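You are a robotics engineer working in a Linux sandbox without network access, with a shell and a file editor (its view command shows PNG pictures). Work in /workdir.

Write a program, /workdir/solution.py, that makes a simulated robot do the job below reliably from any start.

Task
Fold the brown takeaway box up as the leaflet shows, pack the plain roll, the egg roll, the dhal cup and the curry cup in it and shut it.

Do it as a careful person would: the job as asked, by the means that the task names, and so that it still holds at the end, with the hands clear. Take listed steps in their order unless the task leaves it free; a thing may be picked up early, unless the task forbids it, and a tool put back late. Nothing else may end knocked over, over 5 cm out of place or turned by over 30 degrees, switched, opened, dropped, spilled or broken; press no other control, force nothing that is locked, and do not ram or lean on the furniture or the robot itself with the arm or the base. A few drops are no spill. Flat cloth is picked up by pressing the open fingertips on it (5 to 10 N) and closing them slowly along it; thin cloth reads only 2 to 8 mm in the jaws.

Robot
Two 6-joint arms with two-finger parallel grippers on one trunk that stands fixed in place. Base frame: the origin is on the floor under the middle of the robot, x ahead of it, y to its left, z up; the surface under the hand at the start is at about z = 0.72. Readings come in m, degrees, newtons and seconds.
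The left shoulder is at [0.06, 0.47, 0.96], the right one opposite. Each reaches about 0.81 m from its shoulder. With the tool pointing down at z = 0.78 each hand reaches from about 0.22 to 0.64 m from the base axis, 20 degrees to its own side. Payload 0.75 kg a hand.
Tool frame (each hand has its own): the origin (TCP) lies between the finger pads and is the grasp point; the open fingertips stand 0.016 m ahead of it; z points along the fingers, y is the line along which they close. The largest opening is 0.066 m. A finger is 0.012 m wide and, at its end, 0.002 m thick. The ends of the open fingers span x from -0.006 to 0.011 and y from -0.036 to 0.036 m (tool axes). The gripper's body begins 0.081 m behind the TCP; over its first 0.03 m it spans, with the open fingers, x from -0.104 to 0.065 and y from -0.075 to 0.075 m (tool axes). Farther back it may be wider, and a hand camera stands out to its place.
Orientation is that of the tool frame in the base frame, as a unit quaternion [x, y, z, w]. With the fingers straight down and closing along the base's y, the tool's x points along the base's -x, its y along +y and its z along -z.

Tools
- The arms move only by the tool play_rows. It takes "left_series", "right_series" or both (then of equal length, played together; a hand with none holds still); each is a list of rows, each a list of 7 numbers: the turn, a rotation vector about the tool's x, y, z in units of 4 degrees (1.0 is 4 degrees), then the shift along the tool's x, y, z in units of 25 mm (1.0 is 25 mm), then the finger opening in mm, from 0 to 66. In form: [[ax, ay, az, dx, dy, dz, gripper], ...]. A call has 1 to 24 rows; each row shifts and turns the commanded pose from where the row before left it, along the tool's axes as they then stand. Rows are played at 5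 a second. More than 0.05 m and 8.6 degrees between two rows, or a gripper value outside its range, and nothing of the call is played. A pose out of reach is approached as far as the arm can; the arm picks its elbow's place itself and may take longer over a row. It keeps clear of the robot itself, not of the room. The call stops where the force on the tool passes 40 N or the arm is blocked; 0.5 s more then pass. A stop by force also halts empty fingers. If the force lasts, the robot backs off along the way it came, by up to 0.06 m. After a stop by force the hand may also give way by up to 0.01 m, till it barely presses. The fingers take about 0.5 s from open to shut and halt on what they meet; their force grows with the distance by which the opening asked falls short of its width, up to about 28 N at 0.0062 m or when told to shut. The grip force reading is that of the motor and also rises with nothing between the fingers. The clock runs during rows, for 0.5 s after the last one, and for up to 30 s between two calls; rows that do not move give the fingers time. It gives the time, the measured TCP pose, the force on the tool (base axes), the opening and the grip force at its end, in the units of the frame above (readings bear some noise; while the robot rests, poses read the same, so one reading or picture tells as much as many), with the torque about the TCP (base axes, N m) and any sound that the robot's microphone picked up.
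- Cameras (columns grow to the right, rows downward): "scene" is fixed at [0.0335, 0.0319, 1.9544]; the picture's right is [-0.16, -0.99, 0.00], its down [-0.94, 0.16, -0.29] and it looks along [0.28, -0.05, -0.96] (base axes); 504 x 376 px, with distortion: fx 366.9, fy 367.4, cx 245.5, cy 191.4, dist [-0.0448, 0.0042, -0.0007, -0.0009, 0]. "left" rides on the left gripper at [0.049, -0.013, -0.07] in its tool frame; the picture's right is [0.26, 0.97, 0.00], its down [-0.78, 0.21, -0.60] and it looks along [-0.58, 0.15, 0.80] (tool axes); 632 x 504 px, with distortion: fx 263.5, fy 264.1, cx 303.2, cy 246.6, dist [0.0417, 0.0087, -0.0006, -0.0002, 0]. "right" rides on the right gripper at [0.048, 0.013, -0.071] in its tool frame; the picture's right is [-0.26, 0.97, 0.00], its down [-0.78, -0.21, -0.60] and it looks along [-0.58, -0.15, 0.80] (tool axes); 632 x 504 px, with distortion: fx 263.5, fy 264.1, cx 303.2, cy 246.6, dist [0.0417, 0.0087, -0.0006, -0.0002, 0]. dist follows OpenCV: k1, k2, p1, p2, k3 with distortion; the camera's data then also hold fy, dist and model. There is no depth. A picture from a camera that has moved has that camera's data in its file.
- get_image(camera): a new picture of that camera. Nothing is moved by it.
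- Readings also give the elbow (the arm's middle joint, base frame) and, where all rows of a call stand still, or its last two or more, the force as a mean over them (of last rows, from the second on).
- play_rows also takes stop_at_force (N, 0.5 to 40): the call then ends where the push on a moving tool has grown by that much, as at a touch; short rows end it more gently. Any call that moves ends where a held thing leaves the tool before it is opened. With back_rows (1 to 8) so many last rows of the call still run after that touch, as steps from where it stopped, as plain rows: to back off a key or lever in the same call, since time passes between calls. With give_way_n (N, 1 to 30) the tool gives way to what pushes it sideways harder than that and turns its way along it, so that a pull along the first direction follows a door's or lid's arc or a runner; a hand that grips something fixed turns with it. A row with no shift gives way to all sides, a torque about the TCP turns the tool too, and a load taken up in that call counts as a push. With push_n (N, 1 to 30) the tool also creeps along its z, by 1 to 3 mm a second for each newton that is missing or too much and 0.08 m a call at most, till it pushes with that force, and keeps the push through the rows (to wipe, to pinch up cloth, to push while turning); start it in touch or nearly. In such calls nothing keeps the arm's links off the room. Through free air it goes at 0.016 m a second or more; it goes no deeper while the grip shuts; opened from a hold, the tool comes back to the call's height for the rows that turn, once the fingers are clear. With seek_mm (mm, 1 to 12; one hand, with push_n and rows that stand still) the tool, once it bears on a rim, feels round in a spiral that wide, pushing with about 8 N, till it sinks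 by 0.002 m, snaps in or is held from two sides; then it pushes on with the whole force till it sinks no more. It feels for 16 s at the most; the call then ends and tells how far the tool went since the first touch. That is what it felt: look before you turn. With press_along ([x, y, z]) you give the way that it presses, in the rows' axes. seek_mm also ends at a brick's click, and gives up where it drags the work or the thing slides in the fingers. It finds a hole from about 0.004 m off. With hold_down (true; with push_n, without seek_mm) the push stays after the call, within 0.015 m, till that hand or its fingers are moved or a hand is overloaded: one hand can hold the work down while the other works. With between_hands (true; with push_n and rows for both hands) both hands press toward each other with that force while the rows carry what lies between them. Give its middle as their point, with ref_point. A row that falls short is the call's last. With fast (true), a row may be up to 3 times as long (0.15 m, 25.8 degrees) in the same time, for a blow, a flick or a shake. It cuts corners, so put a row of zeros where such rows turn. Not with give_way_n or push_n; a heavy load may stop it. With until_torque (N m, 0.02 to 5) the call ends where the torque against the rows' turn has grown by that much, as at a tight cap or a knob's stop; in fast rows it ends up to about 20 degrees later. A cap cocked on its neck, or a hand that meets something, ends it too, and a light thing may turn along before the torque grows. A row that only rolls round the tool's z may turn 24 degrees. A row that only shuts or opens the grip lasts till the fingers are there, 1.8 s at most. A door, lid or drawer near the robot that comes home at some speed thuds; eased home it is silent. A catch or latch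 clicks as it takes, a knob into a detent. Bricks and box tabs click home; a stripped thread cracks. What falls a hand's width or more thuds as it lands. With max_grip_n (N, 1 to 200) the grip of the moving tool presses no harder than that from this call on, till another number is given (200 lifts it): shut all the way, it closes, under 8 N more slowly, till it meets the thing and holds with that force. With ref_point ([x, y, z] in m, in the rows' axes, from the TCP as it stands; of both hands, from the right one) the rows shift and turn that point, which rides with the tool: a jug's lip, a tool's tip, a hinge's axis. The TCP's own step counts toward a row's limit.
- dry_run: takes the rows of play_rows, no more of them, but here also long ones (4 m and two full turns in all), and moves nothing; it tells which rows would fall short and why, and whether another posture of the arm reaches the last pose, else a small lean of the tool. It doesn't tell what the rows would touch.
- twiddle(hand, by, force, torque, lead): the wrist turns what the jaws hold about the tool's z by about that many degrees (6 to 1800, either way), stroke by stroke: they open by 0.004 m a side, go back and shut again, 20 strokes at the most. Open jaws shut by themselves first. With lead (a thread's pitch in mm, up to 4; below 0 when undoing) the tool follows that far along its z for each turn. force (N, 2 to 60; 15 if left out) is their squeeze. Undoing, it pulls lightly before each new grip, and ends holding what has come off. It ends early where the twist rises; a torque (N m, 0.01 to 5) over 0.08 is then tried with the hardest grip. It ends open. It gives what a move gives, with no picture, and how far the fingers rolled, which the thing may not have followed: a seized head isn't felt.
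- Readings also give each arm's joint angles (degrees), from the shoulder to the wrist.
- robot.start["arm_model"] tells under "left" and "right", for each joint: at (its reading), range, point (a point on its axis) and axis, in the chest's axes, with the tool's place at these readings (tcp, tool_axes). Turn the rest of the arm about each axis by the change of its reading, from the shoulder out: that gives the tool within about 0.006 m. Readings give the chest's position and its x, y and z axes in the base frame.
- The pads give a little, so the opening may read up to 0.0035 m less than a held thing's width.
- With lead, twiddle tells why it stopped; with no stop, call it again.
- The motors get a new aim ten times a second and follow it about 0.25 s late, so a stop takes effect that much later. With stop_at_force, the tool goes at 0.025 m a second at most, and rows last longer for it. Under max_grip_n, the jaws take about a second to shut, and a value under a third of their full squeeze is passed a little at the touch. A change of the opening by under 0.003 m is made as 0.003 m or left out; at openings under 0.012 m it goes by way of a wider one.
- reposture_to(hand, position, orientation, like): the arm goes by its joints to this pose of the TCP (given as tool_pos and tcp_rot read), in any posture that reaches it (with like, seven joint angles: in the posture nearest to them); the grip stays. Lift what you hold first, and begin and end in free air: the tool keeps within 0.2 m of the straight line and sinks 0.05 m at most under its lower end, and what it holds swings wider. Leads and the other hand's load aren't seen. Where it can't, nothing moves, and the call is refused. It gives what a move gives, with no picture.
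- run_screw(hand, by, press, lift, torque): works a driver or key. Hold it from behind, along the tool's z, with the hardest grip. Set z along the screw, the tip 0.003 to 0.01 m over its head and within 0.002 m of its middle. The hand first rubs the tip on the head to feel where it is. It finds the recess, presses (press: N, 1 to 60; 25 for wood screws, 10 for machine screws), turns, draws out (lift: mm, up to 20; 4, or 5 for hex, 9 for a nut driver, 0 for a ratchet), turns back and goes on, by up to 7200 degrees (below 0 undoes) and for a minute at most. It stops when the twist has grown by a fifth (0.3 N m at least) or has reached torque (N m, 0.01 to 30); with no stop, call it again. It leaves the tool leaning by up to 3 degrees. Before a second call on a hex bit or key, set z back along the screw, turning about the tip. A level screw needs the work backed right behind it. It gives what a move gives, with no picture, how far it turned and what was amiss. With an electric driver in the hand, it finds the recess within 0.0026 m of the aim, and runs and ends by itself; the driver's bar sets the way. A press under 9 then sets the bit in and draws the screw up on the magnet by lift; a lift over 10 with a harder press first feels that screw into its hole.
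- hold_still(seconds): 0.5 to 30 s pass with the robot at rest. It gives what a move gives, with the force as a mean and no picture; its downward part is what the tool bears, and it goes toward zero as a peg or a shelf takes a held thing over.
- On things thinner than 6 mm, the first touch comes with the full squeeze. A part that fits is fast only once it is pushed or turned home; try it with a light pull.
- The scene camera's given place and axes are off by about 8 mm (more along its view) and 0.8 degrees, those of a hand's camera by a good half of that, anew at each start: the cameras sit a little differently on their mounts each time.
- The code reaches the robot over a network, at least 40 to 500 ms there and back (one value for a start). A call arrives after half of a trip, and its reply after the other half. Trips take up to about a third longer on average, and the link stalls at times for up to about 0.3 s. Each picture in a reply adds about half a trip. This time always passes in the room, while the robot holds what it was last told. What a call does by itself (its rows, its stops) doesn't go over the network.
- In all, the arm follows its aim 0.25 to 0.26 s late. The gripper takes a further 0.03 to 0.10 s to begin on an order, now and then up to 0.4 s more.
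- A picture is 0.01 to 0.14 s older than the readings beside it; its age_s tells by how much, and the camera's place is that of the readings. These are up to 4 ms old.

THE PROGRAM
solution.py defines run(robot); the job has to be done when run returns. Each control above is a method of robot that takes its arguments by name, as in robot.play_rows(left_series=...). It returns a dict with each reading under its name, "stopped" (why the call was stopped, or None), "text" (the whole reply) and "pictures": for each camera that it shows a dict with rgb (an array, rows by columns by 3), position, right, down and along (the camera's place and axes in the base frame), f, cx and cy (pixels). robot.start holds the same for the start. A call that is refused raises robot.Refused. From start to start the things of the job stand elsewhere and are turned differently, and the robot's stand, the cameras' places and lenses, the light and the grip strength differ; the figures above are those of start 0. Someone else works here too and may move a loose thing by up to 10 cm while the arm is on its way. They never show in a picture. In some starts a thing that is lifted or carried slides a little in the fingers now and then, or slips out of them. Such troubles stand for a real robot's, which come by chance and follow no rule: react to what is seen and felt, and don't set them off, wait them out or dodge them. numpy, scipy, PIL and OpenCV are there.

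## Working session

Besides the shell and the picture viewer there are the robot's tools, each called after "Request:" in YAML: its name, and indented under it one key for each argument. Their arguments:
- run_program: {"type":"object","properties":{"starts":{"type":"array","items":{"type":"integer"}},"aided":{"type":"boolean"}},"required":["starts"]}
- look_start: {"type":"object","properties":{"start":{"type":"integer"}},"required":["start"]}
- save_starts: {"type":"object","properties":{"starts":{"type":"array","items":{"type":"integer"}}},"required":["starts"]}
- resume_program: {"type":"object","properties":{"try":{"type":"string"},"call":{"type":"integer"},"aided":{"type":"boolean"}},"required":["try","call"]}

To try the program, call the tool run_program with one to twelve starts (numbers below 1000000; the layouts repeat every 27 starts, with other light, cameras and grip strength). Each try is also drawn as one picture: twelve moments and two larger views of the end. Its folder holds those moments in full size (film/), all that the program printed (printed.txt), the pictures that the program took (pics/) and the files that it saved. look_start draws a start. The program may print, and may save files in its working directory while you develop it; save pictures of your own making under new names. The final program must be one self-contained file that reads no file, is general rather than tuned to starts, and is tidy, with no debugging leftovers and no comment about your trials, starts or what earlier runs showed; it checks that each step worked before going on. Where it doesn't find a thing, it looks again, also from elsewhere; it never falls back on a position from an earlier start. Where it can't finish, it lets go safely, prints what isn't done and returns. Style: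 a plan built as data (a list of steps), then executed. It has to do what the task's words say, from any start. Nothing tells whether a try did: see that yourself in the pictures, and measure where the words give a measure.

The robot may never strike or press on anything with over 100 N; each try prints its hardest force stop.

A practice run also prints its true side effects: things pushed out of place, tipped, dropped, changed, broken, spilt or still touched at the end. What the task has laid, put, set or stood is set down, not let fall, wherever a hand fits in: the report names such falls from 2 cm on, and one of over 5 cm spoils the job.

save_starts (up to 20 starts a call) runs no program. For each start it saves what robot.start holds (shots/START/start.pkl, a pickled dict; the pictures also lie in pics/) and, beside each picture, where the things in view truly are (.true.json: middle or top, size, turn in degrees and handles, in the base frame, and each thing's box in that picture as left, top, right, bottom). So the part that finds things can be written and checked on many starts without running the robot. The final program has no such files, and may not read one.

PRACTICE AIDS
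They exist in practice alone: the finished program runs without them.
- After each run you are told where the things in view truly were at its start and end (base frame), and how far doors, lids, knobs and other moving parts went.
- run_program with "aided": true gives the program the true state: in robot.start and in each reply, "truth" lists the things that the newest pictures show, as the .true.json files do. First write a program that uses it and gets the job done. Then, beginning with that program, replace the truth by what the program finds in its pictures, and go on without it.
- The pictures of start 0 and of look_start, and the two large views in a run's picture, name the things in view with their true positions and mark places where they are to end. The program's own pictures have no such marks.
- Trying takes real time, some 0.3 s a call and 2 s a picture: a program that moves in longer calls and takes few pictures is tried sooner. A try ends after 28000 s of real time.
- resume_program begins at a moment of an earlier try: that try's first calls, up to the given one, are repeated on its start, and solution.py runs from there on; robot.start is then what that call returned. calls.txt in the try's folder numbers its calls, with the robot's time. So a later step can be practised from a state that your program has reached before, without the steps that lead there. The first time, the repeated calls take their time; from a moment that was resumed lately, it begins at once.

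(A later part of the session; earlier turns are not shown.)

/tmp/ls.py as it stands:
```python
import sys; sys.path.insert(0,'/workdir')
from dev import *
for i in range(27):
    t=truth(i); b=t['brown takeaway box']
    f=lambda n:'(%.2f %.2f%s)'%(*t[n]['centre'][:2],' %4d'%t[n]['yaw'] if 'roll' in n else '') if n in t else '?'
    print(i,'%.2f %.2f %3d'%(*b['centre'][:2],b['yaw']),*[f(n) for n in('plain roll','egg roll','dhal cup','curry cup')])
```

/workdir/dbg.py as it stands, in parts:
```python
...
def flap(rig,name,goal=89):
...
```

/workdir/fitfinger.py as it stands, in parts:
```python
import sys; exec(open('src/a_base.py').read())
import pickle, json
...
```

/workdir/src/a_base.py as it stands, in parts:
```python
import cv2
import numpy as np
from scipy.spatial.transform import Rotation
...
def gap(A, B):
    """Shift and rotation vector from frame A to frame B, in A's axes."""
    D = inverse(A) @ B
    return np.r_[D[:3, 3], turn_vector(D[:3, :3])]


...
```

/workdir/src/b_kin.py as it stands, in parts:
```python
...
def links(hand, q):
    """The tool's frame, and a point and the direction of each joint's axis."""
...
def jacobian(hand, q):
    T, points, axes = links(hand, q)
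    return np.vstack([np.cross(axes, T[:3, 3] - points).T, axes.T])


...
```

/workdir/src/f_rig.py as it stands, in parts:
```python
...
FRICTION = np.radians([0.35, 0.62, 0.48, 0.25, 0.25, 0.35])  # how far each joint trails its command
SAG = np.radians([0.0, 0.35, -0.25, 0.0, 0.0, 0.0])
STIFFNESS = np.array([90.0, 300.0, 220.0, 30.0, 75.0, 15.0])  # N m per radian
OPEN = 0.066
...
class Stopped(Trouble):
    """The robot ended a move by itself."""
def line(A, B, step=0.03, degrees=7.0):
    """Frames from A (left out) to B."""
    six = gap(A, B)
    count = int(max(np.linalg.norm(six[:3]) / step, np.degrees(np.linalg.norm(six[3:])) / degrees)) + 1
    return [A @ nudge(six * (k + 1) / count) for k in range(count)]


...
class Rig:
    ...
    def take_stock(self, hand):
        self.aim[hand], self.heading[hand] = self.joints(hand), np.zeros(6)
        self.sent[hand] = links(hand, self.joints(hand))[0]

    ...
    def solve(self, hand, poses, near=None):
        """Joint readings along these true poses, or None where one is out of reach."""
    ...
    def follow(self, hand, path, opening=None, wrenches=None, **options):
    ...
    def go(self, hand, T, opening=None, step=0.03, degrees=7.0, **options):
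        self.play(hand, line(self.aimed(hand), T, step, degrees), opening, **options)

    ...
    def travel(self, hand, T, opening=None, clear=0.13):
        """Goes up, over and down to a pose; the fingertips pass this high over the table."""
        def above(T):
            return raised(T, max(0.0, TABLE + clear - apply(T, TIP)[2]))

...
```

```bash
cd /workdir && cat src/d_track.py src/e_world.py
```

```text
# ---------------------------------------------------------------- the fingers in a hand's own picture

TIP = np.array([0.0038, 0.0, 0.016])  # middle of the fingertips' ends in the tool's frame
MOUNT_DOUBT = np.r_[0.003, 0.003, 0.0055, np.radians([0.3, 0.3, 0.3])]


def finger_edges(opening):
    """Points on the fingers' outline as their own camera sees it, and the outline's direction there."""
    points, ways = [], []
    for side in (-1, 1):
        corners = np.array([(-0.0168, 0.004, -0.03), (-0.0012, -0.0001, 0.016), (0.0088, -0.0001, 0.016),
                            (0.0088, 0.0014, 0.016), (0.0137, 0.0117, -0.008)])
        corners[:, 1] = side * (corners[:, 1] + opening / 2)
        for a, b, shares in ((0, 1, np.linspace(0.05, 0.95, 14)), (1, 2, np.linspace(0.2, 0.8, 6)),
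                             (3, 4, np.linspace(0.1, 0.95, 10))):
            points += [corners[a] + (corners[b] - corners[a]) * share for share in shares]
            ways += [unit(corners[b] - corners[a]) * side] * len(shares)
    return np.array(points), np.array(ways)


def find_mount(picture, mount, opening):
    """The camera's true frame on the tool, from the open fingers, and the misfit in pixels."""
    points, ways = finger_edges(opening)
    six = np.zeros(6)

    def pixels(six, points=points):
        return picture.project(apply(inverse(mount @ nudge(six)), points))

    for reach in (40, 25, 10, 4, 3):
        at = pixels(six)
        across = unit(pixels(six, points + ways * 1e-4) - at)[:, ::-1] * (1, -1)
        steps = np.arange(-reach, reach + 0.1, 0.5)
        shade = sample(np.minimum(picture.grey, 100) if reach > 5 else picture.grey,
                       at[:, None] + across[:, None] * steps[:, None])
        offset, strength = peak(np.gradient(shade, axis=1), steps)
        found = at + across * offset[:, None]
        for _ in range(3):
            miss = ((pixels(six) - found) * across).sum(axis=1)
            J = np.stack([((pixels(six + step) - pixels(six)) * across).sum(axis=1) / 1e-6
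                          for step in np.eye(6) * 1e-6], axis=1)
            weight = (strength > 3) / (1 + (5 * miss / reach) ** 2) / (0.75 if reach < 5 else 12)
            six = six - np.linalg.solve(J.T @ (J * weight[:, None]) + np.diag(MOUNT_DOUBT ** -2),
                                        J.T @ (weight * miss) + six / MOUNT_DOUBT ** 2)
    return mount @ nudge(six), float(np.mean(np.minimum(np.abs(miss), 3)))


# ---------------------------------------------------------------- the box in a picture

def edge_samples(spacing=0.005):
    """Points along the blank's free edges: panel, place, direction of the edge and the way out of the card."""
    names = list(PANELS)
    rows = []
    for index, name in enumerate(names):
        loops = [OUTLINES[name]] + (SLOTS if name == "floor" else [])
        for loop in loops:
            for a, b in zip(loop, np.roll(loop, -1, axis=0)):
                length = np.linalg.norm(b - a)
                if length < 0.008:
                    continue
                way = (b - a) / length
                count = int(round(length / spacing))
                for share in (np.arange(count) + 0.5) / count:
                    rows.append([index, *(a + (b - a) * share), *way, way[1], -way[0], 0.0])
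    rows = np.array(rows)
    beyond = rows[:, 1:3] + rows[:, 7:9] * 0.004
    free = ~np.any([covers(name, beyond) for name in names], axis=0)
    return rows[free, 0].astype(int), rows[free, 1:4], rows[free, 4:7], rows[free, 7:10]


def covers(name, points):
    """Which points of the flat blank lie on this panel."""
    def within(loop):
        a, b = loop[:, None, :2], np.roll(loop, -1, axis=0)[:, None, :2]
        spans = (a[..., 1] > points[:, 1]) != (b[..., 1] > points[:, 1])
        rise = np.where(b[..., 1] == a[..., 1], 1, b[..., 1] - a[..., 1])
        cross = a[..., 0] + (points[:, 1] - a[..., 1]) * (b[..., 0] - a[..., 0]) / rise
        return (spans & (points[:, 0] < cross)).sum(axis=0) % 2 == 1
    on = within(OUTLINES[name])
    return on & ~within(SLOTS[0]) & ~within(SLOTS[1]) if name == "floor" else on


def first_hit(frames, eye, rays):
    """For rays from the eye, in the box's frame: how many of their lengths away the card is, and which panel."""
    depth, which = np.full(len(rays), np.inf), np.full(len(rays), -1)
    for index, name in enumerate(PANELS):
        back = inverse(frames[name])
        origin, ways = apply(back, eye), rays @ back[:3, :3].T
        t = -origin[2] / np.where(np.abs(ways[:, 2]) < 1e-9, 1e-9, ways[:, 2])
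        hit = (t > 0) & (t < depth) & covers(name, origin[:2] + ways[:, :2] * t[:, None])
        depth[hit], which[hit] = t[hit], index
    return depth, which


EDGE_PANEL, EDGE_POINT, EDGE_WAY, EDGE_OUT = edge_samples()


# ---------------------------------------------------------------- what is believed about the arms and the box

TABLE = 0.72
OFFSETS = {"left": slice(0, 6), "right": slice(6, 12), "scene": slice(12, 18)}
BOX, FOLDS, UNKNOWNS = slice(18, 24), slice(24, 24 + len(CREASES)), 24 + len(CREASES)
HANGS_ON = np.zeros((len(PANELS), len(CREASES)))
for _k, _name in enumerate(CREASES):
    HANGS_ON[_k + 1] = HANGS_ON[list(PANELS).index(PANELS[_name][0])]
    HANGS_ON[_k + 1, _k] = 1


class Belief:
    """A Kalman filter over the joints' true offsets, the scene camera's, the box's place and its fold angles."""

    def __init__(self):
        self.x = np.zeros(UNKNOWNS)
        joints = np.radians([2.0, 1.0, 1.0, 3.5, 2.5, 3.0])
        self.P = np.diag(np.r_[joints, joints, 0.006, 0.006, 0.01, np.radians([0.7] * 3),
                               0.02, 0.02, 0.001, 0.002, 0.002, 0.1, [0.002] * len(CREASES)] ** 2)
        self.mounts = {}

    def box(self, x=None):
        six = (self.x if x is None else x)[BOX]
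        return frame(rotation(UP * six[5]) @ rotation([six[3], six[4], 0]), six[:3] + UP * (TABLE + CARD / 2))

    def angles(self, x=None):
        return dict(zip(CREASES, np.degrees((self.x if x is None else x)[FOLDS])))

    def forget(self, index, value, doubt):
        self.P[index, :] = self.P[:, index] = 0
        self.x[index], self.P[index, index] = value, doubt ** 2

    def place_box(self, T, shift=0.01, degrees=3.0):
        for k, value, doubt in ((0, T[0, 3], shift), (1, T[1, 3], shift), (5, np.radians(yaw_of(T)), np.radians(degrees))):
            self.forget(BOX.start + k, value, doubt)

    def unsettle(self, shift=0.005, degrees=2.0):
        for k, doubt in ((0, shift), (1, shift), (5, np.radians(degrees))):
            self.P[BOX.start + k, BOX.start + k] += doubt ** 2

    def expect(self, name, degrees, doubt=10.0):
        self.forget(FOLDS.start + CREASES.index(name), np.radians(degrees), np.radians(doubt))

    def tool(self, hand, q, x=None):
        return links(hand, q + (self.x if x is None else x)[OFFSETS[hand]])[0]

    def eye(self, camera, picture, q, x=None):
        x = self.x if x is None else x
        if camera == "scene":
            return picture.pose @ nudge(x[OFFSETS[camera]])
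        return self.tool(camera, q, x) @ self.mounts[camera]

    def feel(self, hand, q, local, height, doubt=0.0008):
        """Takes in that a point of the tool rests at a known height."""
        def level(x):
            return apply(self.tool(hand, q, x), local)[2]

        J = np.array([(level(self.x + step) - level(self.x)) / 1e-6 for step in np.eye(UNKNOWNS) * 1e-6])
        gain = self.P @ J / (J @ self.P @ J + doubt ** 2)
        self.x, self.P = self.x + gain * (height - level(self.x)), self.P - np.outer(gain, J @ self.P)

    def see_box(self, camera, picture, q=None, reaches=(30, 20, 10, 5, 3, 3), show=None):
        """Fits the box's outline to a picture. Returns the share of the outline that matches."""
        jitter = np.r_[[0.0007] * 3, [0.002] * 3] * (0.1 if camera == "scene" else 1)
        prior = np.zeros((UNKNOWNS + 6, UNKNOWNS + 6))
        prior[:UNKNOWNS, :UNKNOWNS] = np.linalg.inv(self.P)
        prior[UNKNOWNS:, UNKNOWNS:] = np.diag(jitter ** -2.0)
        x0 = np.r_[self.x, np.zeros(6)]
        x = x0.copy()
        rigid = np.r_[OFFSETS[camera], BOX, UNKNOWNS:UNKNOWNS + 6]
        dark = cv2.dilate((cv2.blur(picture.grey, (5, 5)) < 50).astype(np.uint8), np.ones((7, 7), np.uint8)).astype(np.float32)
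        blurred = cv2.GaussianBlur(picture.warmth, (0, 0), 1.5)

        def view(x):
            return inverse(self.eye(camera, picture, q, x) @ nudge(x[UNKNOWNS:])) @ self.box(x)

        def posed(x):
            frames = panel_frames(self.angles(x))
            return frames, np.array([frames[name] for name in PANELS])[EDGE_PANEL]

        for reach in reaches:
            V, (frames, F) = view(x), posed(x)
            eye = inverse(V)[:3, 3]
            way, out = (np.einsum("nij,nj->ni", F[:, :3, :3], v) for v in (EDGE_WAY, EDGE_OUT))
            middle = np.einsum("nij,nj->ni", F[:, :3, :3], EDGE_POINT) + F[:, :3, 3]
            aside = unit(np.cross(way, middle - eye))
            aside *= np.sign((aside * out).sum(axis=1))[:, None]
            flat = EDGE_POINT + UP * (np.sign((F[:, :3, 2] * aside).sum(axis=1)) * CARD / 2)[:, None]
            points = np.einsum("nij,nj->ni", F[:, :3, :3], flat) + F[:, :3, 3]
            at = picture.project(apply(V, points))
            across = unit(picture.project(apply(V, points + way * 1e-4)) - at + 1e-12)[:, ::-1] * (1, -1)
            across *= np.sign(((picture.project(apply(V, points + aside * 1e-4)) - at) * across).sum(axis=1))[:, None]
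            distance = np.linalg.norm(points - eye, axis=1)
            use = (apply(V, points)[:, 2] > 0.03) & picture.inside(at, 4)
            use &= first_hit(frames, eye, points + aside * (distance * 0.006)[:, None] - eye)[1] < 0
            use &= (EDGE_PANEL != 0) | (reach < 6)
            steps = np.arange(-reach, reach + 0.1, 0.5)
            line = at[:, None] + across[:, None] * steps[:, None]
            hidden = sample(dark, line) > 0.01
            score = -np.gradient(sample(blurred if reach > 6 else picture.warmth, line), axis=1)
            offset, strength = peak(score * ~hidden * picture.inside(line) * np.exp(-0.5 * (steps / reach) ** 2), steps)
            use &= ~hidden[:, len(steps) // 2]
            expected = int(use.sum())
            use &= strength > 0.004
            if use.sum() < 10:
                return 0.0
            found, across, flat, panel = (at + across * offset[:, None])[use], across[use], flat[use], EDGE_PANEL[use]
            for _ in range(3):
                V, (frames, F) = view(x), posed(x)
                points = np.einsum("nij,nj->ni", F[use, :3, :3], flat) + F[use, :3, 3]
                seen = apply(V, points)
                at = picture.project(seen)
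                miss = ((at - found) * across).sum(axis=1)
                slope = np.stack([((picture.project(seen + step) - at) * across).sum(axis=1) / 1e-6
                                  for step in np.eye(3) * 1e-6], axis=1)
                J = np.zeros((len(miss), len(x)))
                for k in rigid:
                    J[:, k] = ((apply(view(x + 1e-6 * (np.arange(len(x)) == k)), points) - seen) * slope).sum(axis=1) / 1e-6
                for k, name in enumerate(CREASES):
                    pivot, axis = crease(name)
                    swing = np.cross(frames[name][:3, :3] @ axis, points - apply(frames[name], pivot))
                    J[:, FOLDS.start + k] = (swing @ V[:3, :3].T * slope).sum(axis=1) * HANGS_ON[panel, k]
                scale = max(0.6, reach / 5)
                weight = 1 / (1 + (miss / scale) ** 2) / scale ** 2 / 4
                H = J.T @ (J * weight[:, None]) + prior
                x = x - np.linalg.solve(H, J.T @ (weight * miss) + prior @ (x - x0))
        if show:
            im = cv2.resize(picture.rgb[:, :, ::-1].astype(np.uint8), None, fx=2, fy=2, interpolation=cv2.INTER_CUBIC)
            for a, e in zip(at, miss):
                cv2.circle(im, tuple(np.round(a * 2 + .5).astype(int)), 2, (0, 200, 0) if abs(e) < 1 else (0, 0, 255), -1)
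            cv2.imwrite(show, im)
        self.x, self.P = x[:UNKNOWNS], np.linalg.inv(H)[:UNKNOWNS, :UNKNOWNS]
        self.last_jitter = x[UNKNOWNS:]
        return float((np.abs(miss) < 1.2).sum() / expected)
```

```bash
cd /workdir && cat src/f_rig.py src/g_folds.py
```

```text
# ---------------------------------------------------------------- moving and looking

FRICTION = np.radians([0.35, 0.62, 0.48, 0.25, 0.25, 0.35])  # how far each joint trails its command
SAG = np.radians([0.0, 0.35, -0.25, 0.0, 0.0, 0.0])
STIFFNESS = np.array([90.0, 300.0, 220.0, 30.0, 75.0, 15.0])  # N m per radian
OPEN = 0.066


class Trouble(Exception):
    """A step did not go as it should."""


class Stopped(Trouble):
    """The robot ended a move by itself."""


def line(A, B, step=0.03, degrees=7.0):
    """Frames from A (left out) to B."""
    six = gap(A, B)
    count = int(max(np.linalg.norm(six[:3]) / step, np.degrees(np.linalg.norm(six[3:])) / degrees)) + 1
    return [A @ nudge(six * (k + 1) / count) for k in range(count)]


def tip_at(R, point, local=TIP):
    """The tool's frame with these axes that puts a point of the tool on the given one."""
    return frame(R, np.asarray(point, float) - R @ local)


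def raised(T, height):
    return frame(p=UP * height) @ T


class Rig:
    """The robot, moved by where its tools truly are to be."""

    def __init__(self, robot):
        self.robot, self.reading, self.belief = robot, robot.start, Belief()
        self.opening = {hand: robot.start[hand + "_width"] for hand in HANDS}
        self.aim, self.sent, self.heading = {}, {}, {}
        for hand in HANDS:
            self.take_stock(hand)

    def take_stock(self, hand):
        self.aim[hand], self.heading[hand] = self.joints(hand), np.zeros(6)
        self.sent[hand] = links(hand, self.joints(hand))[0]

    def joints(self, hand):
        return joints_of(self.reading, hand)

    def width(self, hand):
        return self.reading[hand + "_width"]

    def tool(self, hand):
        return self.belief.tool(hand, self.joints(hand))

    def aimed(self, hand):
        return self.belief.tool(hand, self.aim[hand])

    def solve(self, hand, poses, near=None):
        """Joint readings along these true poses, or None where one is out of reach."""
        offset = self.belief.x[OFFSETS[hand]]
        path = [self.aim[hand] if near is None else near]
        for T in poses:
            q = solve_joints(hand, T, path[-1] + offset)
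            if q is None or joint_room(q - offset) < 1.5:
                return None
            path.append(q - offset)
        return path[1:]

    def play(self, hand, poses, opening=None, force=(0, 0, 0), at=TIP, **options):
        """Moves through true poses, one a row, bearing on the point `at` of the tool with the force."""
        path = self.solve(hand, poses)
        if path is None:
            raise Trouble(f"the {hand} hand does not reach there")
        forces = np.broadcast_to(force, (len(poses), 3))
        wrenches = [np.r_[F, np.cross(T[:3, :3] @ at, F)] for T, F in zip(poses, forces)]
        self.follow(hand, path, opening, wrenches, **options)

    def follow(self, hand, path, opening=None, wrenches=None, **options):
        openings = np.broadcast_to(self.opening[hand] if opening is None else opening, len(path))
        steps, last, heading, sent = [], self.aim[hand], self.heading[hand], self.sent[hand]
        for k, q in enumerate(path):
            heading = np.clip(heading + (q - last) / np.radians(0.1), -1, 1)
            give = 0 if wrenches is None else jacobian(hand, q).T @ wrenches[k] / STIFFNESS
            for T in line(sent, links(hand, q - SAG + FRICTION * heading + give)[0], 0.048, 8.4):
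                six = gap(sent, T)
                row = [*np.degrees(six[3:]) / 4, *six[:3] / 0.025, np.clip(openings[k], 0, OPEN) * 1000]
                steps.append(([float(value) for value in row], q, heading, T, openings[k]))
                sent = T
            last = q
        for first in range(0, len(steps), 24):
            batch = steps[first:first + 24]
            self.reading = self.robot.play_rows(**{hand + "_series": [step[0] for step in batch]}, **options)
            _, self.aim[hand], self.heading[hand], self.sent[hand], self.opening[hand] = batch[-1]
            if self.reading["stopped"]:
                self.take_stock(hand)
                raise Stopped(f"the {hand} hand was stopped: {self.reading['stopped']}")

    def go(self, hand, T, opening=None, step=0.03, degrees=7.0, **options):
        self.play(hand, line(self.aimed(hand), T, step, degrees), opening, **options)

    def grip(self, hand, opening, rows=3, **options):
        self.play(hand, [self.aimed(hand)] * rows, opening, **options)

    def wait(self, seconds):
        self.reading = self.robot.hold_still(seconds=seconds)

    def swing(self, hand, q, opening=None):
        """Goes by the joints."""
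        count = int(np.abs(q - self.aim[hand]).max() / np.radians(6.5)) + 1
        self.follow(hand, list(np.linspace(self.aim[hand], q, count + 1)[1:]), opening)

    def posture(self, hand, poses):
        """The joints at the first of these poses from which all are reached with most room, and that room."""
        best = (None, -1.0)
        for roll in (-2.0, 2.0):
            path = self.solve(hand, poses, np.array([0, 0, np.pi / 2, 0, np.pi / 2, roll]))
            if path is not None and np.abs(np.diff(path, axis=0)).max(initial=0) < 1.2:
                best = max(best, (path[0], min(map(joint_room, path))), key=lambda option: option[1])
        return best

    def travel(self, hand, T, opening=None, clear=0.13):
        """Goes up, over and down to a pose; the fingertips pass this high over the table."""
        def above(T):
            return raised(T, max(0.0, TABLE + clear - apply(T, TIP)[2]))

        q, _ = self.posture(hand, [above(T), T])
        if q is None:
            raise Trouble(f"the {hand} hand does not reach there")
        up = self.solve(hand, line(self.aimed(hand), above(self.aimed(hand))))
        start = up[-1] if up else self.aim[hand]
        count = int(np.abs(q - start).max() / np.radians(6.5)) + 1
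        over = self.solve(hand, [above(self.belief.tool(hand, p)) for p in np.linspace(start, q, count + 1)[1:]], start)
        over = over or list(np.linspace(start, q, count + 1)[1:])
        if up:
            self.follow(hand, up) if opening is not None and len(up) > 1 else over.__setitem__(slice(0, 0), up)
        self.follow(hand, over + self.solve(hand, line(above(T), T), q), opening)

    def picture(self, camera):
        return Picture(self.robot.get_image(camera=camera)["pictures"][camera])

    def look(self, camera):
        """Takes a picture and fits the box to it."""
        return self.belief.see_box(camera, self.picture(camera), None if camera == "scene" else self.joints(camera))

    def find_mounts(self):
        for hand in HANDS:
            picture = Picture(self.robot.start["pictures"][hand])
            nominal = inverse(links(hand, self.joints(hand))[0]) @ picture.pose
            self.belief.mounts[hand] = find_mount(picture, nominal, self.width(hand))[0]


# ---------------------------------------------------------------- folding with one hand

# One finger holds the blank down beside a crease while the other draws the flap toward it.
HAND = "left"
SPLAY = 0.087  # the fingers' inner faces part by this much for each length toward the palm
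KEPT, LOST = 0.62, 9.0  # a crease that was held at an angle comes to rest at KEPT * (angle - LOST)
PRESS = 26.0
FLAPS = {"right side": (WALL, 0.0), "left side": (WALL, 0.0), "right lid wing": (0.045, 0.015),
         "left lid wing": (0.045, -0.015), "lid flap": (0.0444, 0.0), "wall top": (0.0567, 0.0)}


def hinge(rig, name):
    """A crease's frame: x out over the flat flap, y along the crease, z up from the panel that bears it."""
    point, axis = crease(name)
    bearer = panel_frames(rig.belief.angles())[PANELS[name][0]]
    return rig.belief.box() @ bearer @ frame(np.c_[np.cross(UP, axis), -axis, UP], point)


def finger(side, opening):
    """A fingertip in the tool's frame."""
    return TIP + Y_AXIS * side * opening / 2


class Straddle:
    """The hand astride a crease. Places are those of the inner fingertip, leans are inward."""

    def __init__(self, rig, G, side=None):
        self.rig, self.G, self.side = rig, G, side or 1
        if side is None:
            self.side = max((1, -1), key=self.merit)

    def merit(self, side):
        self.side = side
        q, room = self.rig.posture(HAND, [self.pose(0, 0, 0.08, OPEN), self.pose(0, 0, 0, OPEN), self.pose(55, 0, 0, OPEN)])
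        return -1 if q is None else min(room, 25) + 3 - 2 * abs(q[5] - self.rig.aim[HAND][5]) / np.pi

    def pose(self, lean, x, height, opening):
        axes = turn(-Y_AXIS, lean) @ tool_axes(-UP, self.side * X_AXIS)
        return self.G @ tip_at(axes, (x, 0, CARD / 2 + height), finger(-self.side, opening))

    def land(self, lean, x, opening):
        rig = self.rig
        down = [self.pose(lean, x, height, opening) for height in (0.012, 0.007, 0.003, 0.001)]
        rig.play(HAND, line(rig.aimed(HAND), down[0], 0.014) + down[1:], opening)
        self.work([(lean, x, opening)] * 3)
        rig.belief.feel(HAND, rig.joints(HAND), finger(-self.side, rig.width(HAND)), TABLE + CARD)

    def work(self, stations, asked=None, press=PRESS, **options):
        """Goes through (lean, place, opening) with the inner fingertip pressed down."""
        poses = [self.pose(lean, x, 0, opening) for lean, x, opening in stations]
        openings = [opening for _, _, opening in stations]
        self.rig.play(HAND, poses, openings if asked is None else asked, np.multiply.outer(press, -UP),
                      finger(-self.side, min(openings[-1], 0.052)), **options)

    def leave(self, lean, x, opening, height=0.06):
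        T = self.pose(lean, x, 0.002, opening)
        self.rig.play(HAND, [T] + line(T, self.pose(0, x, height, opening), 0.014), opening)


def stroke(rig, name, lean, side):
    """Lifts a flat flap by its edge, held between the crease and the outer finger."""
    width, shift = FLAPS[name]
    hand = Straddle(rig, hinge(rig, name) @ frame(p=Y_AXIS * shift), side)
    span = width * np.cos(np.radians(flap_angle(rig, name))) - 0.001
    opening = min(OPEN, span + 0.014)
    hand.land(-2, -0.4 * (opening - span), opening); DBG(hand, name, 'press')
    hand.work([(-2.5, 0, span)] * 5, span - 0.013, max_grip_n=13); DBG(hand, name, 'closed')
    leans = np.linspace(0, lean, int(lean / 4.5) + 2)
    leans = np.r_[leans, [lean] * 8]
    hand.work([(t, 0, span) for t in leans], span - 0.013, np.interp(leans, [15, 40], [28, 20])); DBG(hand, name, lean)
    back = max(0.0, 0.6 * lean - 10)
    leans = np.linspace(lean, back, int((lean - back) / 7) + 2)[1:]
    hand.work([(t, 0, span) for t in leans] + [(back, 0, opening)] * 2, [span - 0.013] * len(leans) + [opening] * 2, 22); DBG(hand, name, 'back')
    hand.leave(back, 0, opening)


def flap_angle(rig, name):
    angles = rig.belief.angles()
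    return angles[name] + (angles["inner wall"] if name == "wall top" else 0)


def jaw_opening(width, angle, lean, inside):
    """The opening at which the outer finger holds a flap at this angle, the inner one standing that far inside."""
    a, t = np.radians([angle, lean])
    points = np.outer(np.linspace(0, width, 60), [np.cos(a), np.sin(a)])
    points += CARD / 2 * np.array([np.sin(a), -np.cos(a) - 1]) + (inside, 0)
    across, up = points @ (np.cos(t), np.sin(t)), points @ (-np.sin(t), np.cos(t))
    return float(np.max((across - SPLAY * up)[up >= min(0, up.max())]))


def draw(rig, name, angle, side, dwell):
    """Draws a raised flap over toward the inner finger and holds it there a while."""
    width, shift = FLAPS[name]
    hand = Straddle(rig, hinge(rig, name) @ frame(p=Y_AXIS * shift), side)
    start = flap_angle(rig, name)
    free = OPEN - 0.004 - width * np.cos(np.radians(start))
    inside, lean = (min(free, 0.85 * width), 42) if angle > 130 else (0.005, angle - 88)
    opening = min(OPEN, jaw_opening(width, start, 0, inside) + 0.009)
    hand.land(0, -inside, opening); DBG(hand, name, 'press')
    angles = np.linspace(start, angle, 14)
    leans = np.interp(angles, [max(start, 60), 125 if angle > 130 else angle], [0, lean])
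    stations = [(t, -inside, max(jaw_opening(width, a, t, inside), CARD)) for a, t in zip(angles, leans)]
    stations += stations[-1:] * 2
    press = np.interp(np.r_[angles, angle, angle], [100, 150], [PRESS, 29]) if angle > 130 else np.interp(np.r_[angles, angle, angle], [70, 110], [PRESS, 14])
    hand.work(stations, [max(g - 0.002, 0) for _, _, g in stations], press, max_grip_n=22); DBG(hand, name, angle)
    rig.wait(dwell); DBG(hand, name, 'held')
    back = [(t, -inside, jaw_opening(width, a, t, inside) + 0.004)
            for a, t in zip(np.linspace(angle, KEPT * (angle - LOST) - 8, 8), np.linspace(lean, 0, 8))]
    back = [(t, x, min(max(g, 0.008), OPEN)) for t, x, g in back]
    hand.work(back, press=np.linspace(18, 8, 8)); DBG(hand, name, 'back')
    hand.leave(*back[-1], 0.075)


# An ear stands upright beside its side: x along the ear as it lies in line, y inward, z up.
def corner(rig, name):
    x = HALF_WIDTH * (1 if name.startswith("right") else -1)
    y = 0.0782 * (1 if "back" in name else -1)
    return rig.belief.box(), np.array([x, y, CARD / 2]), np.sign(y) * Y_AXIS, -np.sign(x) * X_AXIS


def ear_stations(rig, name, angle, side):
    """Poses and openings that draw an ear round to the angle."""
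    box, origin, along, inward = corner(rig, name)
    start = rig.belief.angles()[name]

    def ear(a):
        a = np.radians(a)
        return along * np.cos(a) + inward * np.sin(a), along * np.sin(a) - inward * np.cos(a)

    way, outer = ear(angle)
    pin = origin + 0.042 * way - 0.002 * outer
    poses, openings = [], []
    for a in np.linspace(start, angle, 12):
        way, outer = ear(a)
        reach = origin + np.interp(a, [start, angle], [0.030, 0.042]) * way + 0.002 * outer - pin
        across = unit(reach)
        slant = np.arccos(np.clip(across @ outer, -1, 1))
        openings.append(np.linalg.norm(reach) + max(0.005 * np.tan(slant), 0.019 * np.tan(slant) - 0.004) - 0.001)
        poses.append(lambda opening, height=0.0, across=across: box @ tip_at(
            tool_axes(-UP, side * across), pin + UP * height, finger(-side, opening)))
    return poses, np.minimum(openings, OPEN)


def draw_ear(rig, name, angle, dwell):
    def merit(side):
        poses, openings = ear_stations(rig, name, angle, side)
        q, room = rig.posture(HAND, [poses[0](OPEN, 0.08)] + [pose(g) for pose, g in zip(poses, openings)])
        return -1 if q is None else min(room, 25) + 3 - 2 * abs(q[5] - rig.aim[HAND][5]) / np.pi

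    side = max((1, -1), key=merit)
    rig.travel(HAND, ear_stations(rig, name, angle, side)[0][0](OPEN, 0.075), OPEN, 0.085)
    LOOK(rig)
    poses, openings = ear_stations(rig, name, angle, side)
    rig.play(HAND, [poses[0](OPEN, height) for height in (0.06, 0.045, 0.03, 0.018, 0.01, 0.005, 0.002)], OPEN)
    path = [poses[0](OPEN)] * 2 + [pose(g) for pose, g in zip(poses, openings)]
    rig.play(HAND, path + path[-1:], np.r_[OPEN, OPEN, openings[:-1], 0, 0], -16 * UP, finger(-side, 0.02), max_grip_n=12)
    say(rig, HAND, name)
    rig.wait(dwell)
    back = [(poses[k], min(openings[k] + 0.008, OPEN)) for k in range(10, 4, -1)]
    rig.play(HAND, [pose(g) for pose, g in back], [g for _, g in back], np.outer(np.linspace(12, 4, 6), -UP))
    pose, g = back[-1]
    rig.play(HAND, [pose(g, height) for height in (0.003, 0.012, 0.03, 0.055, 0.08)], g)
    LOOK(rig)
```

```bash
cd /workdir && cat devrig.py dbg.py t11.py mk.py res.py dev.py last.sh pics.py
```

```text
import pickle, builtins, copy, traceback
def print(*a, **k):
    with open('out.txt', 'a') as f: builtins.print(*a, file=f, **k)
np.set_printoptions(precision=4, suppress=True, linewidth=200)
def true_box(truth):
    b = [t for t in truth if t['name'] == 'brown takeaway box'][0]
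    return on_table(*b['centre'][:2], b['yaw'], 0.7215)
def short(n): return ''.join(w[0] for w in n.split()).upper() if n != 'lid' else 'lid'
class Spy:
    """Logs every call; keeps the newest truth of each thing."""
    def __init__(s, robot):
        s.r = robot; s.start = robot.start; s.log = []; s.truth = {}; s.fresh = set(); s.rig = None; s.tag = ''; s.take(robot.start)
    def take(s, r):
        s.fresh = set()
        for t in r.get('truth') or []: s.truth[t['name']] = t; s.fresh.add(t['name'])
    def __getattr__(s, name):
        def call(**kw):
            if s.log and s.rig is not None and s.log[-1]['kind'] != 'old': s.log[-1]['state'] = s.state()
            r = getattr(s.r, name)(**kw); s.take(r)
            e = dict(kind=name, kw=kw, r={k: v for k, v in r.items() if k != 'pictures'}, tag=s.tag)
            if name == 'get_image':
                c = kw['camera']; e.update(kind='pic', cam=c, pic=r['pictures'][c], q=None if c == 'scene' else s.rig.joints(c), before=copy.deepcopy(s.rig.belief))
            else:
                extra = [l for l in r['text'].split('\n') if not l.startswith(('left_', 'right_', 'chest', 't:', 'stop', 'left joints', 'right joints'))]
                if extra or r['stopped']: print(f'   >> #{len(s.log) + 1}', r['stopped'], extra)
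            s.log.append(e); return r
        return call
    def state(s):
        d = {k: v for k, v in vars(s.rig).items() if k not in ('robot', 'belief')}
        d['reading'] = {k: v for k, v in d['reading'].items() if k not in ('pictures', 'truth', 'arm_model')}
        return pickle.dumps((d, vars(s.rig.belief), s.truth))
    def save(s):
        if s.log and s.log[-1]['kind'] != 'old': s.log[-1]['state'] = s.state()
        for e in s.log:
            if 'before' in e and not isinstance(e['before'], dict): e['before'] = vars(e['before'])
        pickle.dump(s.log, open('log.pkl', 'wb'))
    def ang(s, n): return s.truth.get('brown takeaway box ' + n, {}).get('now', np.nan)
    def box(s): return true_box(list(s.truth.values()))
    def tstate(s):
        out = ' '.join(f"{short(k[19:])}={t['now']:.0f}{'' if k in s.fresh else '?'}" for k, t in s.truth.items() if 'now' in t and k.startswith('brown') and abs(t['now']) >= 0.5)
        t = s.truth.get('brown takeaway box')
        return out + (f" box={t['centre']},{t['yaw']},t{t['tilt']}" if t else '')
def begin(robot, cls=None):
    global SPY
    SPY = spy = Spy(robot)
    if 'RESUME' in globals():
        d, b, truth = pickle.loads(RESUME); spy.truth = {**truth, **spy.truth}
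        rig = (cls or Rig).__new__(cls or Rig); vars(rig).update(d); rig.robot = spy; rig.belief = Belief(); vars(rig.belief).update(b)
        spy.log = [dict(kind='old')] * RESUME_AT
    else:
        rig = (cls or Rig)(spy); rig.find_mounts()
    spy.rig = rig
    return rig
def say(rig, h, tag='', G=None):
    Bi = inverse(rig.belief.box() if G is None else G); M = Bi @ rig.tool(h); A = Bi @ rig.aimed(h)
    print(f'#{len(SPY.log)}', tag, h[0], 'aim', (apply(A, TIP) * 1000).round(0), 'err', ((apply(M, TIP) - apply(A, TIP)) * 1000).round(1), np.degrees(turn_vector(M[:3, :3] @ A[:3, :3].T)).round(1), 'F', (Bi[:3, :3] @ rig.reading[h + '_force']).round(0), 'w', round(1000 * rig.width(h), 1), rig.reading[h + '_gripper_force'], SPY.tstate())
def see(rig, cam, tag=''):
    SPY.tag = tag; m = rig.look(cam); w = rig.belief
    print(f'#{len(SPY.log)} look', cam, tag, 'm %.2f' % m, w.x[BOX][:2].round(4), np.degrees(w.x[BOX][5]).round(1), ' '.join(f'{short(k)}={v:.0f}' for k, v in w.angles().items() if abs(v) > 1), '| TRUE', SPY.tstate())
def run(robot):
    rig = begin(robot)
    try: test(rig)
    except Exception: print(traceback.format_exc())
    SPY.save()
def cheat(rig, doubt=1.5):
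    """Sets the fold angles from the truth."""
    for n in CREASES:
        if 'brown takeaway box ' + n in SPY.fresh: rig.belief.expect(n, SPY.ang(n), doubt)
def peek(rig, cam, tag='', shift=0.004):
    cheat(rig); t = SPY.truth['brown takeaway box']; w = rig.belief
    if np.hypot(*(w.x[BOX][:2] - t['centre'][:2])) > 0.006 or abs(np.degrees(w.x[BOX][5]) - t['yaw']) > 2.5: w.place_box(SPY.box(), 0.003, 1.0)
    else: w.unsettle(shift, 1.5)
    see(rig, cam, tag)
def DBG(hand,name,t):
    rig=hand.rig; h='left'; w=rig.belief; G=hand.G; s=hand.side
    M=inverse(SPY.box()@inverse(w.box())@G)@rig.tool(h); g=rig.width(h)
    a=SPY.ang(name) if name!='wall top' else (SPY.ang('front wall'),SPY.ang(name),SPY.ang('inner wall'))
    print(f'#{len(SPY.log)}',t,'ang',a,'w',round(g*1000,1),rig.reading['left_gripper_force'],'A',(1000*apply(M,finger(-s,g)))[::2].round(1),'Fxz',(G[:3,:3].T@rig.reading['left_force']).round(0)[::2])
def LOOK(rig): peek(rig,'left')
def flap(rig,name,goal=89):
    h='left'; w=rig.belief; width,shift=FLAPS[name]
    hand=Straddle(rig,hinge(rig,name)@frame(p=Y_AXIS*shift)); s=hand.side; print(name,'side',s)
    rig.travel(h,hand.pose(0,-0.008,0.06,OPEN),OPEN,0.09); LOOK(rig)
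    target=None
    for k in range(9):
        a=flap_angle(rig,name)
        if a>goal-3: break
        if a<2: stroke(rig,name,13,s)
        elif a<24: stroke(rig,name,55,s)
        elif a<55: draw(rig,name,118,s,4)
        else:
            target=goal/KEPT+LOST-3 if target is None else target+(goal-a)/KEPT
            draw(rig,name,target,s,6)
        LOOK(rig)
def test(rig):
    h='left'; w=rig.belief
    w.place_box(SPY.box(),0.001,0.4); see(rig,h)
    flap(rig,'right side'); flap(rig,'left side')
import glob,sys
def source(extra=()):
    return ''.join(open(f).read() for f in sorted(glob.glob('/workdir/src/[a-y]_*.py'))+list(extra))
if __name__=='__main__':
    open('/workdir/solution.py','w').write(source(sys.argv[1:]))
"""res.py runprefix n -> writes r_state.py holding the logged state"""
import sys,glob,pickle
d=sorted(glob.glob(f'/workdir/runs/{sys.argv[1]}*'))[0]; n=int(sys.argv[2])
log=pickle.load(open(d+'/log.pkl','rb'))
open('/workdir/r_state.py','w').write('RESUME=%r\nRESUME_AT=%d\n'%(log[n-1]['state'],n)); print(d)
import json, cv2, numpy as np, pickle
from scipy.spatial.transform import Rotation as Rot
np.set_printoptions(precision=4, suppress=True, linewidth=170)
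def loadpic(path):
    d=json.load(open(path.replace('.png','.json')))
    d={k:(np.array(v,float) if isinstance(v,list) else v) for k,v in d.items()}
    d['rgb']=cv2.imread(path)[:,:,::-1].copy()
    return d
def camT(p):
    T=np.eye(4); R=np.c_[p['right'],p['down'],p['along']]
    u,_,vt=np.linalg.svd(R); T[:3,:3]=u@vt; T[:3,3]=p['position']; return T
def Kof(p): return np.array([[p['f'],0,p['cx']],[0,p['fy'],p['cy']],[0,0,1.]])
def proj(p,P,T=None):
    T=camT(p) if T is None else T
    Q=(np.asarray(P,float)-T[:3,3])@T[:3,:3]
    x,y=Q[...,0]/Q[...,2],Q[...,1]/Q[...,2]; k1,k2,p1,p2,k3=p['dist']; r2=x*x+y*y
    s=1+k1*r2+k2*r2*r2
    return np.stack([p['f']*(x*s+2*p1*x*y+p2*(r2+2*x*x))+p['cx'],p['fy']*(y*s+p1*(r2+2*y*y)+2*p2*x*y)+p['cy']],-1)
def truth(i):
    th={}
    for c in ['scene','left','right']:
        for t in json.load(open(f'/workdir/shots/{i}/pics/000_{c}.true.json'))['things']: th[t['name']]=t
    return th
def boxT(i):
    b=truth(i)['brown takeaway box']; T=np.eye(4); T[:3,:3]=Rot.from_euler('z',b['yaw'],degrees=True).as_matrix(); T[:3,3]=[*b['centre'][:2],0.72]; return T
import mk; exec(mk.source())
def pic_of(path): return Picture(loadpic(path))
def start(i): return pickle.load(open(f'/workdir/shots/{i}/start.pkl','rb'))
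#!/bin/bash
d=$(ls -dt /workdir/runs/* | head -1); echo $d; tr -s ' ' < $d/out.txt | sed 's/\[ /[/g' | tail -n ${1:-200}; tail -5 $d/printed.txt
"""pics.py run_dir cols scale n1 n2 ... : montage of logged pictures (rotated upright), optional crop via CROP env"""
import sys,os,glob,pickle,cv2,numpy as np
d=sys.argv[1]
if d=='last': d=max(glob.glob('/workdir/runs/*'),key=os.path.getmtime)
elif not os.path.exists(d): d=sorted(glob.glob(f'/workdir/runs/{d}*'))[0]
log=pickle.load(open(d+'/log.pkl','rb')); cols=int(sys.argv[2]); sc=float(sys.argv[3])
ns=[int(a) for a in sys.argv[4:]] or [k+1 for k,e in enumerate(log) if e['kind']=='pic']
ims=[]
for n in ns:
    e=log[n-1]; im=e['pic']['rgb'][:,:,::-1]
    if 'CROP' in os.environ: x0,y0,x1,y1=map(int,os.environ['CROP'].split(',')); im=im[y0:y1,x0:x1]
    if e['cam']!='scene': im=cv2.rotate(im,cv2.ROTATE_180)
    im=cv2.resize(np.ascontiguousarray(im),None,fx=sc,fy=sc,interpolation=cv2.INTER_CUBIC if sc>1 else cv2.INTER_AREA)
    cv2.putText(im,f"{n} {e['cam'][0]} {e['tag']}",(3,14),0,0.5,(0,255,255),1); ims.append(im)
h=max(i.shape[0] for i in ims); w=max(i.shape[1] for i in ims); M=np.zeros((-(-len(ims)//cols)*h,cols*w,3),np.uint8)
for k,i in enumerate(ims): M[k//cols*h:k//cols*h+i.shape[0],k%cols*w:k%cols*w+i.shape[1]]=i
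cv2.imwrite('/workdir/v/a.png',M)
```

View /workdir/start0/pics/000_scene.png

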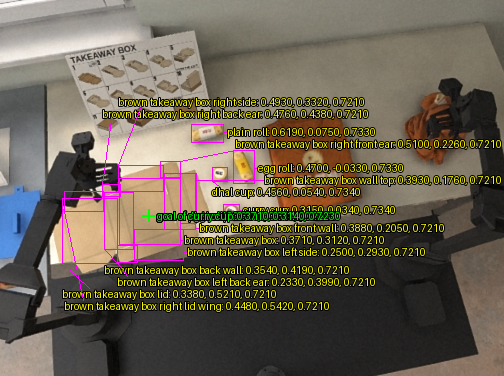

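```bash
cd /workdir && python3 /tmp/ls.py; ./last.sh 60; ls runs
```

```text
0 0.37 0.31   9 (0.62 0.07    6) (0.47 -0.03  -77) (0.46 0.05) (0.32 0.03)
1 0.39 0.24  34 (0.45 -0.04  -96) (0.57 -0.15  -89) (0.32 -0.04) (0.28 -0.13)
2 0.42 0.29 -15 (0.53 0.01  -86) (0.53 -0.09  -77) (0.39 -0.04) (0.30 -0.01)
3 0.39 0.30 -34 (0.52 0.05  -90) (0.51 -0.03  -85) (0.40 0.06) (0.32 0.05)
4 0.43 0.21  36 (0.58 -0.02  -11) (0.47 -0.14  -94) (0.40 -0.04) (0.34 -0.12)
5 0.53 0.33  -7 (0.38 0.04  172) (0.60 0.06 -106) (0.47 0.05) (0.51 -0.03)
6 0.48 0.20  -4 (0.58 -0.04  -97) (0.53 -0.15  -81) (0.33 -0.11) (0.47 -0.06)
7 0.41 0.20  17 (0.56 -0.07  -88) (0.51 -0.14  101) (0.39 -0.07) (0.30 -0.10)
8 0.44 0.22  13 (0.48 -0.01  -80) (0.51 -0.09  -79) (0.30 -0.09) (0.29 -0.01)
9 0.44 0.22   4 (0.57 -0.08  -52) (0.44 -0.05 -177) (0.30 0.04) (0.29 -0.09)
10 0.48 0.18  -1 (0.59 -0.11 -108) (0.43 -0.12 -167) (0.34 -0.02) (0.35 -0.12)
11 0.50 0.26  13 (0.56 -0.01  -93) (0.42 0.02  -95) (0.30 -0.09) (0.39 -0.08)
12 0.38 0.17 -10 (0.42 -0.06   85) (0.57 -0.11   73) (0.34 -0.15) (0.45 -0.13)
13 0.49 0.26  -5 (0.57 0.01  -95) (0.62 -0.10  -90) (0.41 0.04) (0.46 -0.06)
14 0.38 0.25 -22 (0.51 0.01  -91) (0.43 -0.07   97) (0.32 -0.06) (0.63 -0.08)
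15 0.38 0.24  11 (0.54 0.01 -106) (0.45 -0.10  -84) (0.33 -0.03) (0.43 -0.03)
16 0.47 0.19  18 (0.53 -0.05 -111) (0.58 -0.14  -90) (0.36 -0.05) (0.35 -0.15)
17 0.42 0.21  -3 (0.49 -0.04  -88) (0.55 -0.15  -91) (0.33 -0.10) (0.42 -0.11)
18 0.47 0.27  16 (0.50 0.01  -98) (0.55 -0.07  -79) (0.32 -0.09) (0.35 0.04)
19 0.44 0.34  10 (0.42 0.05  -93) (0.60 0.06  -90) (0.30 -0.01) (0.29 0.09)
20 0.40 0.23  22 (0.48 0.01  -90) (0.53 -0.08  -97) (0.42 -0.10) (0.32 -0.02)
21 0.40 0.28  -1 (0.56 0.04   78) (0.57 -0.03  -89) (0.28 0.04) (0.39 -0.03)
22 0.41 0.18   3 (0.54 -0.07  -95) (0.55 -0.13  -87) (0.38 -0.05) (0.44 -0.14)
23 0.49 0.26  -9 (0.58 0.01   86) (0.59 -0.08  -81) (0.34 -0.07) (0.46 -0.06)
24 0.44 0.31 -18 (0.58 0.12  -89) (0.54 0.03 -108) (0.33 0.01) (0.40 0.03)
25 0.46 0.15  15 (0.56 -0.05  -90) (0.48 -0.16  -92) (0.36 -0.06) (0.35 -0.15)
26 0.44 0.21  -5 (0.56 -0.06  -84) (0.57 -0.14  -74) (0.29 -0.09) (0.39 -0.09)
/workdir/runs/028_start17
#1 look left m 0.90 [0.4176 0.2064] -2.8 | TRUE box=[0.417, 0.207, 0.721],-3.0,t0
right side side 1
#3 look left m 0.95 [0.4174 0.2037] -3.5 | TRUE box=[0.417, 0.207, 0.721],-3.0,t0
#5 press ang 0.0 w 65.5 0.0 A [-3.7 1. ] Fxz [2. 31.]
#6 closed ang 0.0 w 56.1 12.2 A [-3.9 1.1] Fxz [7. 16.]
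#7 13 ang 16.4 w 55.4 12.4 A [-4.7 1.2] Fxz [6. 21.]
#8 back ang 3.2 w 66.0 0.1 A [-4.4 0.3] Fxz [-8. 23.]
#10 look left m 0.96 [0.4188 0.2034] -3.1 RS=3 | TRUE RS=3 box=[0.418, 0.207, 0.722],-2.0,t0
#12 press ang 3.2 w 65.1 0.0 A [-5.2 1.6] Fxz [-9. 27.]
#13 closed ang 3.1 w 57.0 10.4 A [-4.2 1.6] Fxz [-6. 24.]
#14 55 ang 59.1 w 48.8 12.2 A [-5.6 2.1] Fxz [-2. 25.]
#15 back ang 27.7 w 64.6 0.1 A [-1.3 2.8] Fxz [-4. 22.]
#17 look left m 0.99 [0.419 0.205] -2.8 RS=28 | TRUE RS=28 box=[0.419, 0.208, 0.722],-2.0,t0
#19 press ang 27.7 w 59.3 1.6 A [-2.9 2. ] Fxz [-6. 30.]
#20 118 ang 112.8 w 3.5 1.8 A [-6.3 2.6] Fxz [3. 10.]
#21 held ang 113.0 w 3.2 2.4 A [-5.6 2.3] Fxz [4. 9.]
#22 back ang 64.3 w 33.6 0.4 A [-2.7 1.9] Fxz [-6. 11.]
#24 look left m 0.67 [0.4159 0.2026] -1.9 RS=65 | TRUE RS=64 box=[0.416, 0.207, 0.722],-1.0,t0
#26 press ang 64.3 w 66.0 0.0 A [-39.5 1.7] Fxz [5. 28.]
 >> #27 stopped in row 15 (left hand): the held thing left the tool; the commanded pose is now the measured one []
Traceback (most recent call last):
 File "solution.py", line 855, in run
 try: test(rig)
 ~~~~^^^^^
 File "solution.py", line 891, in test
 flap(rig,'right side'); flap(rig,'left side')
 ~~~~^^^^^^^^^^^^^^^^^^
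 File "solution.py", line 886, in flap
 draw(rig,name,target,s,6)
 ~~~~^^^^^^^^^^^^^^^^^^^^^
 File "solution.py", line 733, in draw
 hand.work(stations, [max(g - 0.002, 0) for _, _, g in stations], press, max_grip_n=22); DBG(hand, name, angle)
 ~~~~~~~~~^^^^^^^^^^^^^^^^^^^^^^^^^^^^^^^^^^^^^^^^^^^^^^^^^^^^^^^^^^^^^^^^^^^^^^^^^^^^^
 File "solution.py", line 680, in work
 self.rig.play(HAND, poses, openings if asked is None else asked, np.multiply.outer(press, -UP),
 ~~~~~~~~~~~~~^^^^^^^^^^^^^^^^^^^^^^^^^^^^^^^^^^^^^^^^^^^^^^^^^^^^^^^^^^^^^^^^^^^^^^^^^^^^^^^^^^
 File "solution.py", line 553, in play
 self.follow(hand, path, opening, wrenches, **options)
 ~~~~~~~~~~~^^^^^^^^^^^^^^^^^^^^^^^^^^^^^^^^^^^^^^^^^^
 File "solution.py", line 573, in follow
 raise Stopped(f"the {hand} hand was stopped: {self.reading['stopped']}")
<run_path>.Stopped: the left hand was stopped: stopped in row 15 (left hand): the held thing left the tool; the commanded pose is now the measured one

003_start0
004_start12
005_start0
005_start6
006_start6
007_start0
008_start0
009_start0
010_start0
011_start0
012_start0
013_start12
014_start25
015_start25
016_start25
017_start25
018_start0
019_start0
020_start0
021_start0
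022_start17
023_start17
024_start17
025_start17
026_start17
027_start17
028_start17
```

```bash
cd /workdir && python3 - <<'E'
import re
s=open('src/f_rig.py').read()
a=s.index('    def follow('); b=s.index('    def go(')
s=s[:a]+'''    def follow(self, hand, path, opening=None, wrenches=None, carrying=False, **options):
        openings = np.broadcast_to(self.opening[hand] if opening is None else opening, len(path))
        stations, last, heading = [], self.aim[hand], self.heading[hand]
        for k, q in enumerate(path):
            heading, last = np.clip(heading + (q - last) / np.radians(0.1), -1, 1), q
            give = 0 if wrenches is None else jacobian(hand, q).T @ wrenches[k] / STIFFNESS
            stations.append((q, heading, links(hand, q - SAG + FRICTION * heading + give)[0], openings[k]))
        slips = 0
        while stations:
            rows, owners, sent = [], [], self.sent[hand]
            for k, (_, _, target, width) in enumerate(stations):
                poses = line(sent, target, 0.048, 8.4)
                if rows and len(rows) + len(poses) > 24:
                    break
                for T in poses:
                    six, sent = gap(sent, T), T
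                    rows.append([*map(float, np.r_[np.degrees(six[3:]) / 4, six[:3] / 0.025, np.clip(width, 0, OPEN) * 1000])])
                    owners.append(k)
            self.reading = self.robot.play_rows(**{hand + "_series": rows}, **options)
            why = self.reading["stopped"]
            if why:
                self.take_stock(hand)
                slips += 1
                if carrying or slips > 4 or "left the tool" not in why:
                    self.opening[hand] = stations[owners[min(row_of(why), len(owners)) - 1]][3]
                    raise Stopped(f"the {hand} hand was stopped: {why}")
                stations = stations[owners[min(row_of(why), len(owners)) - 1]:]
            else:
                self.aim[hand], self.heading[hand], self.sent[hand], self.opening[hand] = stations[owners[-1]]
                stations = stations[owners[-1] + 1:]

'''+s[b:]
s=s.replace('''def tip_at(''','''def row_of(why):
    """The row in which a call was stopped."""
    found = re.search(r"row (\\d+)", why)
    return int(found.group(1)) if found else 24


def tip_at(''')
s=s.replace('''        if up:
            self.follow(hand, up) if opening is not None and len(up) > 1 else over.__setitem__(slice(0, 0), up)
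        self.follow(hand, over + self.solve(hand, line(above(T), T), q), opening)''','''        path = (up or []) + over + self.solve(hand, line(above(T), T), q)
        openings = np.full(len(path), self.opening[hand] if opening is None else opening)
        openings[:len(up or [])] = self.opening[hand]
        self.follow(hand, path, openings, **options)''')
s=s.replace("def travel(self, hand, T, opening=None, clear=0.13):","def travel(self, hand, T, opening=None, clear=0.13, **options):")
open('src/f_rig.py','w').write(s)
s=open('src/a_base.py').read()
s=s.replace("import cv2\n","import re\n\nimport cv2\n",1)
open('src/a_base.py','w').write(s)
E
cat > t12.py <<'E'
def test(rig):
    flap(rig,'right side'); flap(rig,'left side')
E
python3 res.py 028 24 && python3 mk.py devrig.py r_state.py dbg.py t12.py
```

```text
/workdir/runs/028_start17
```

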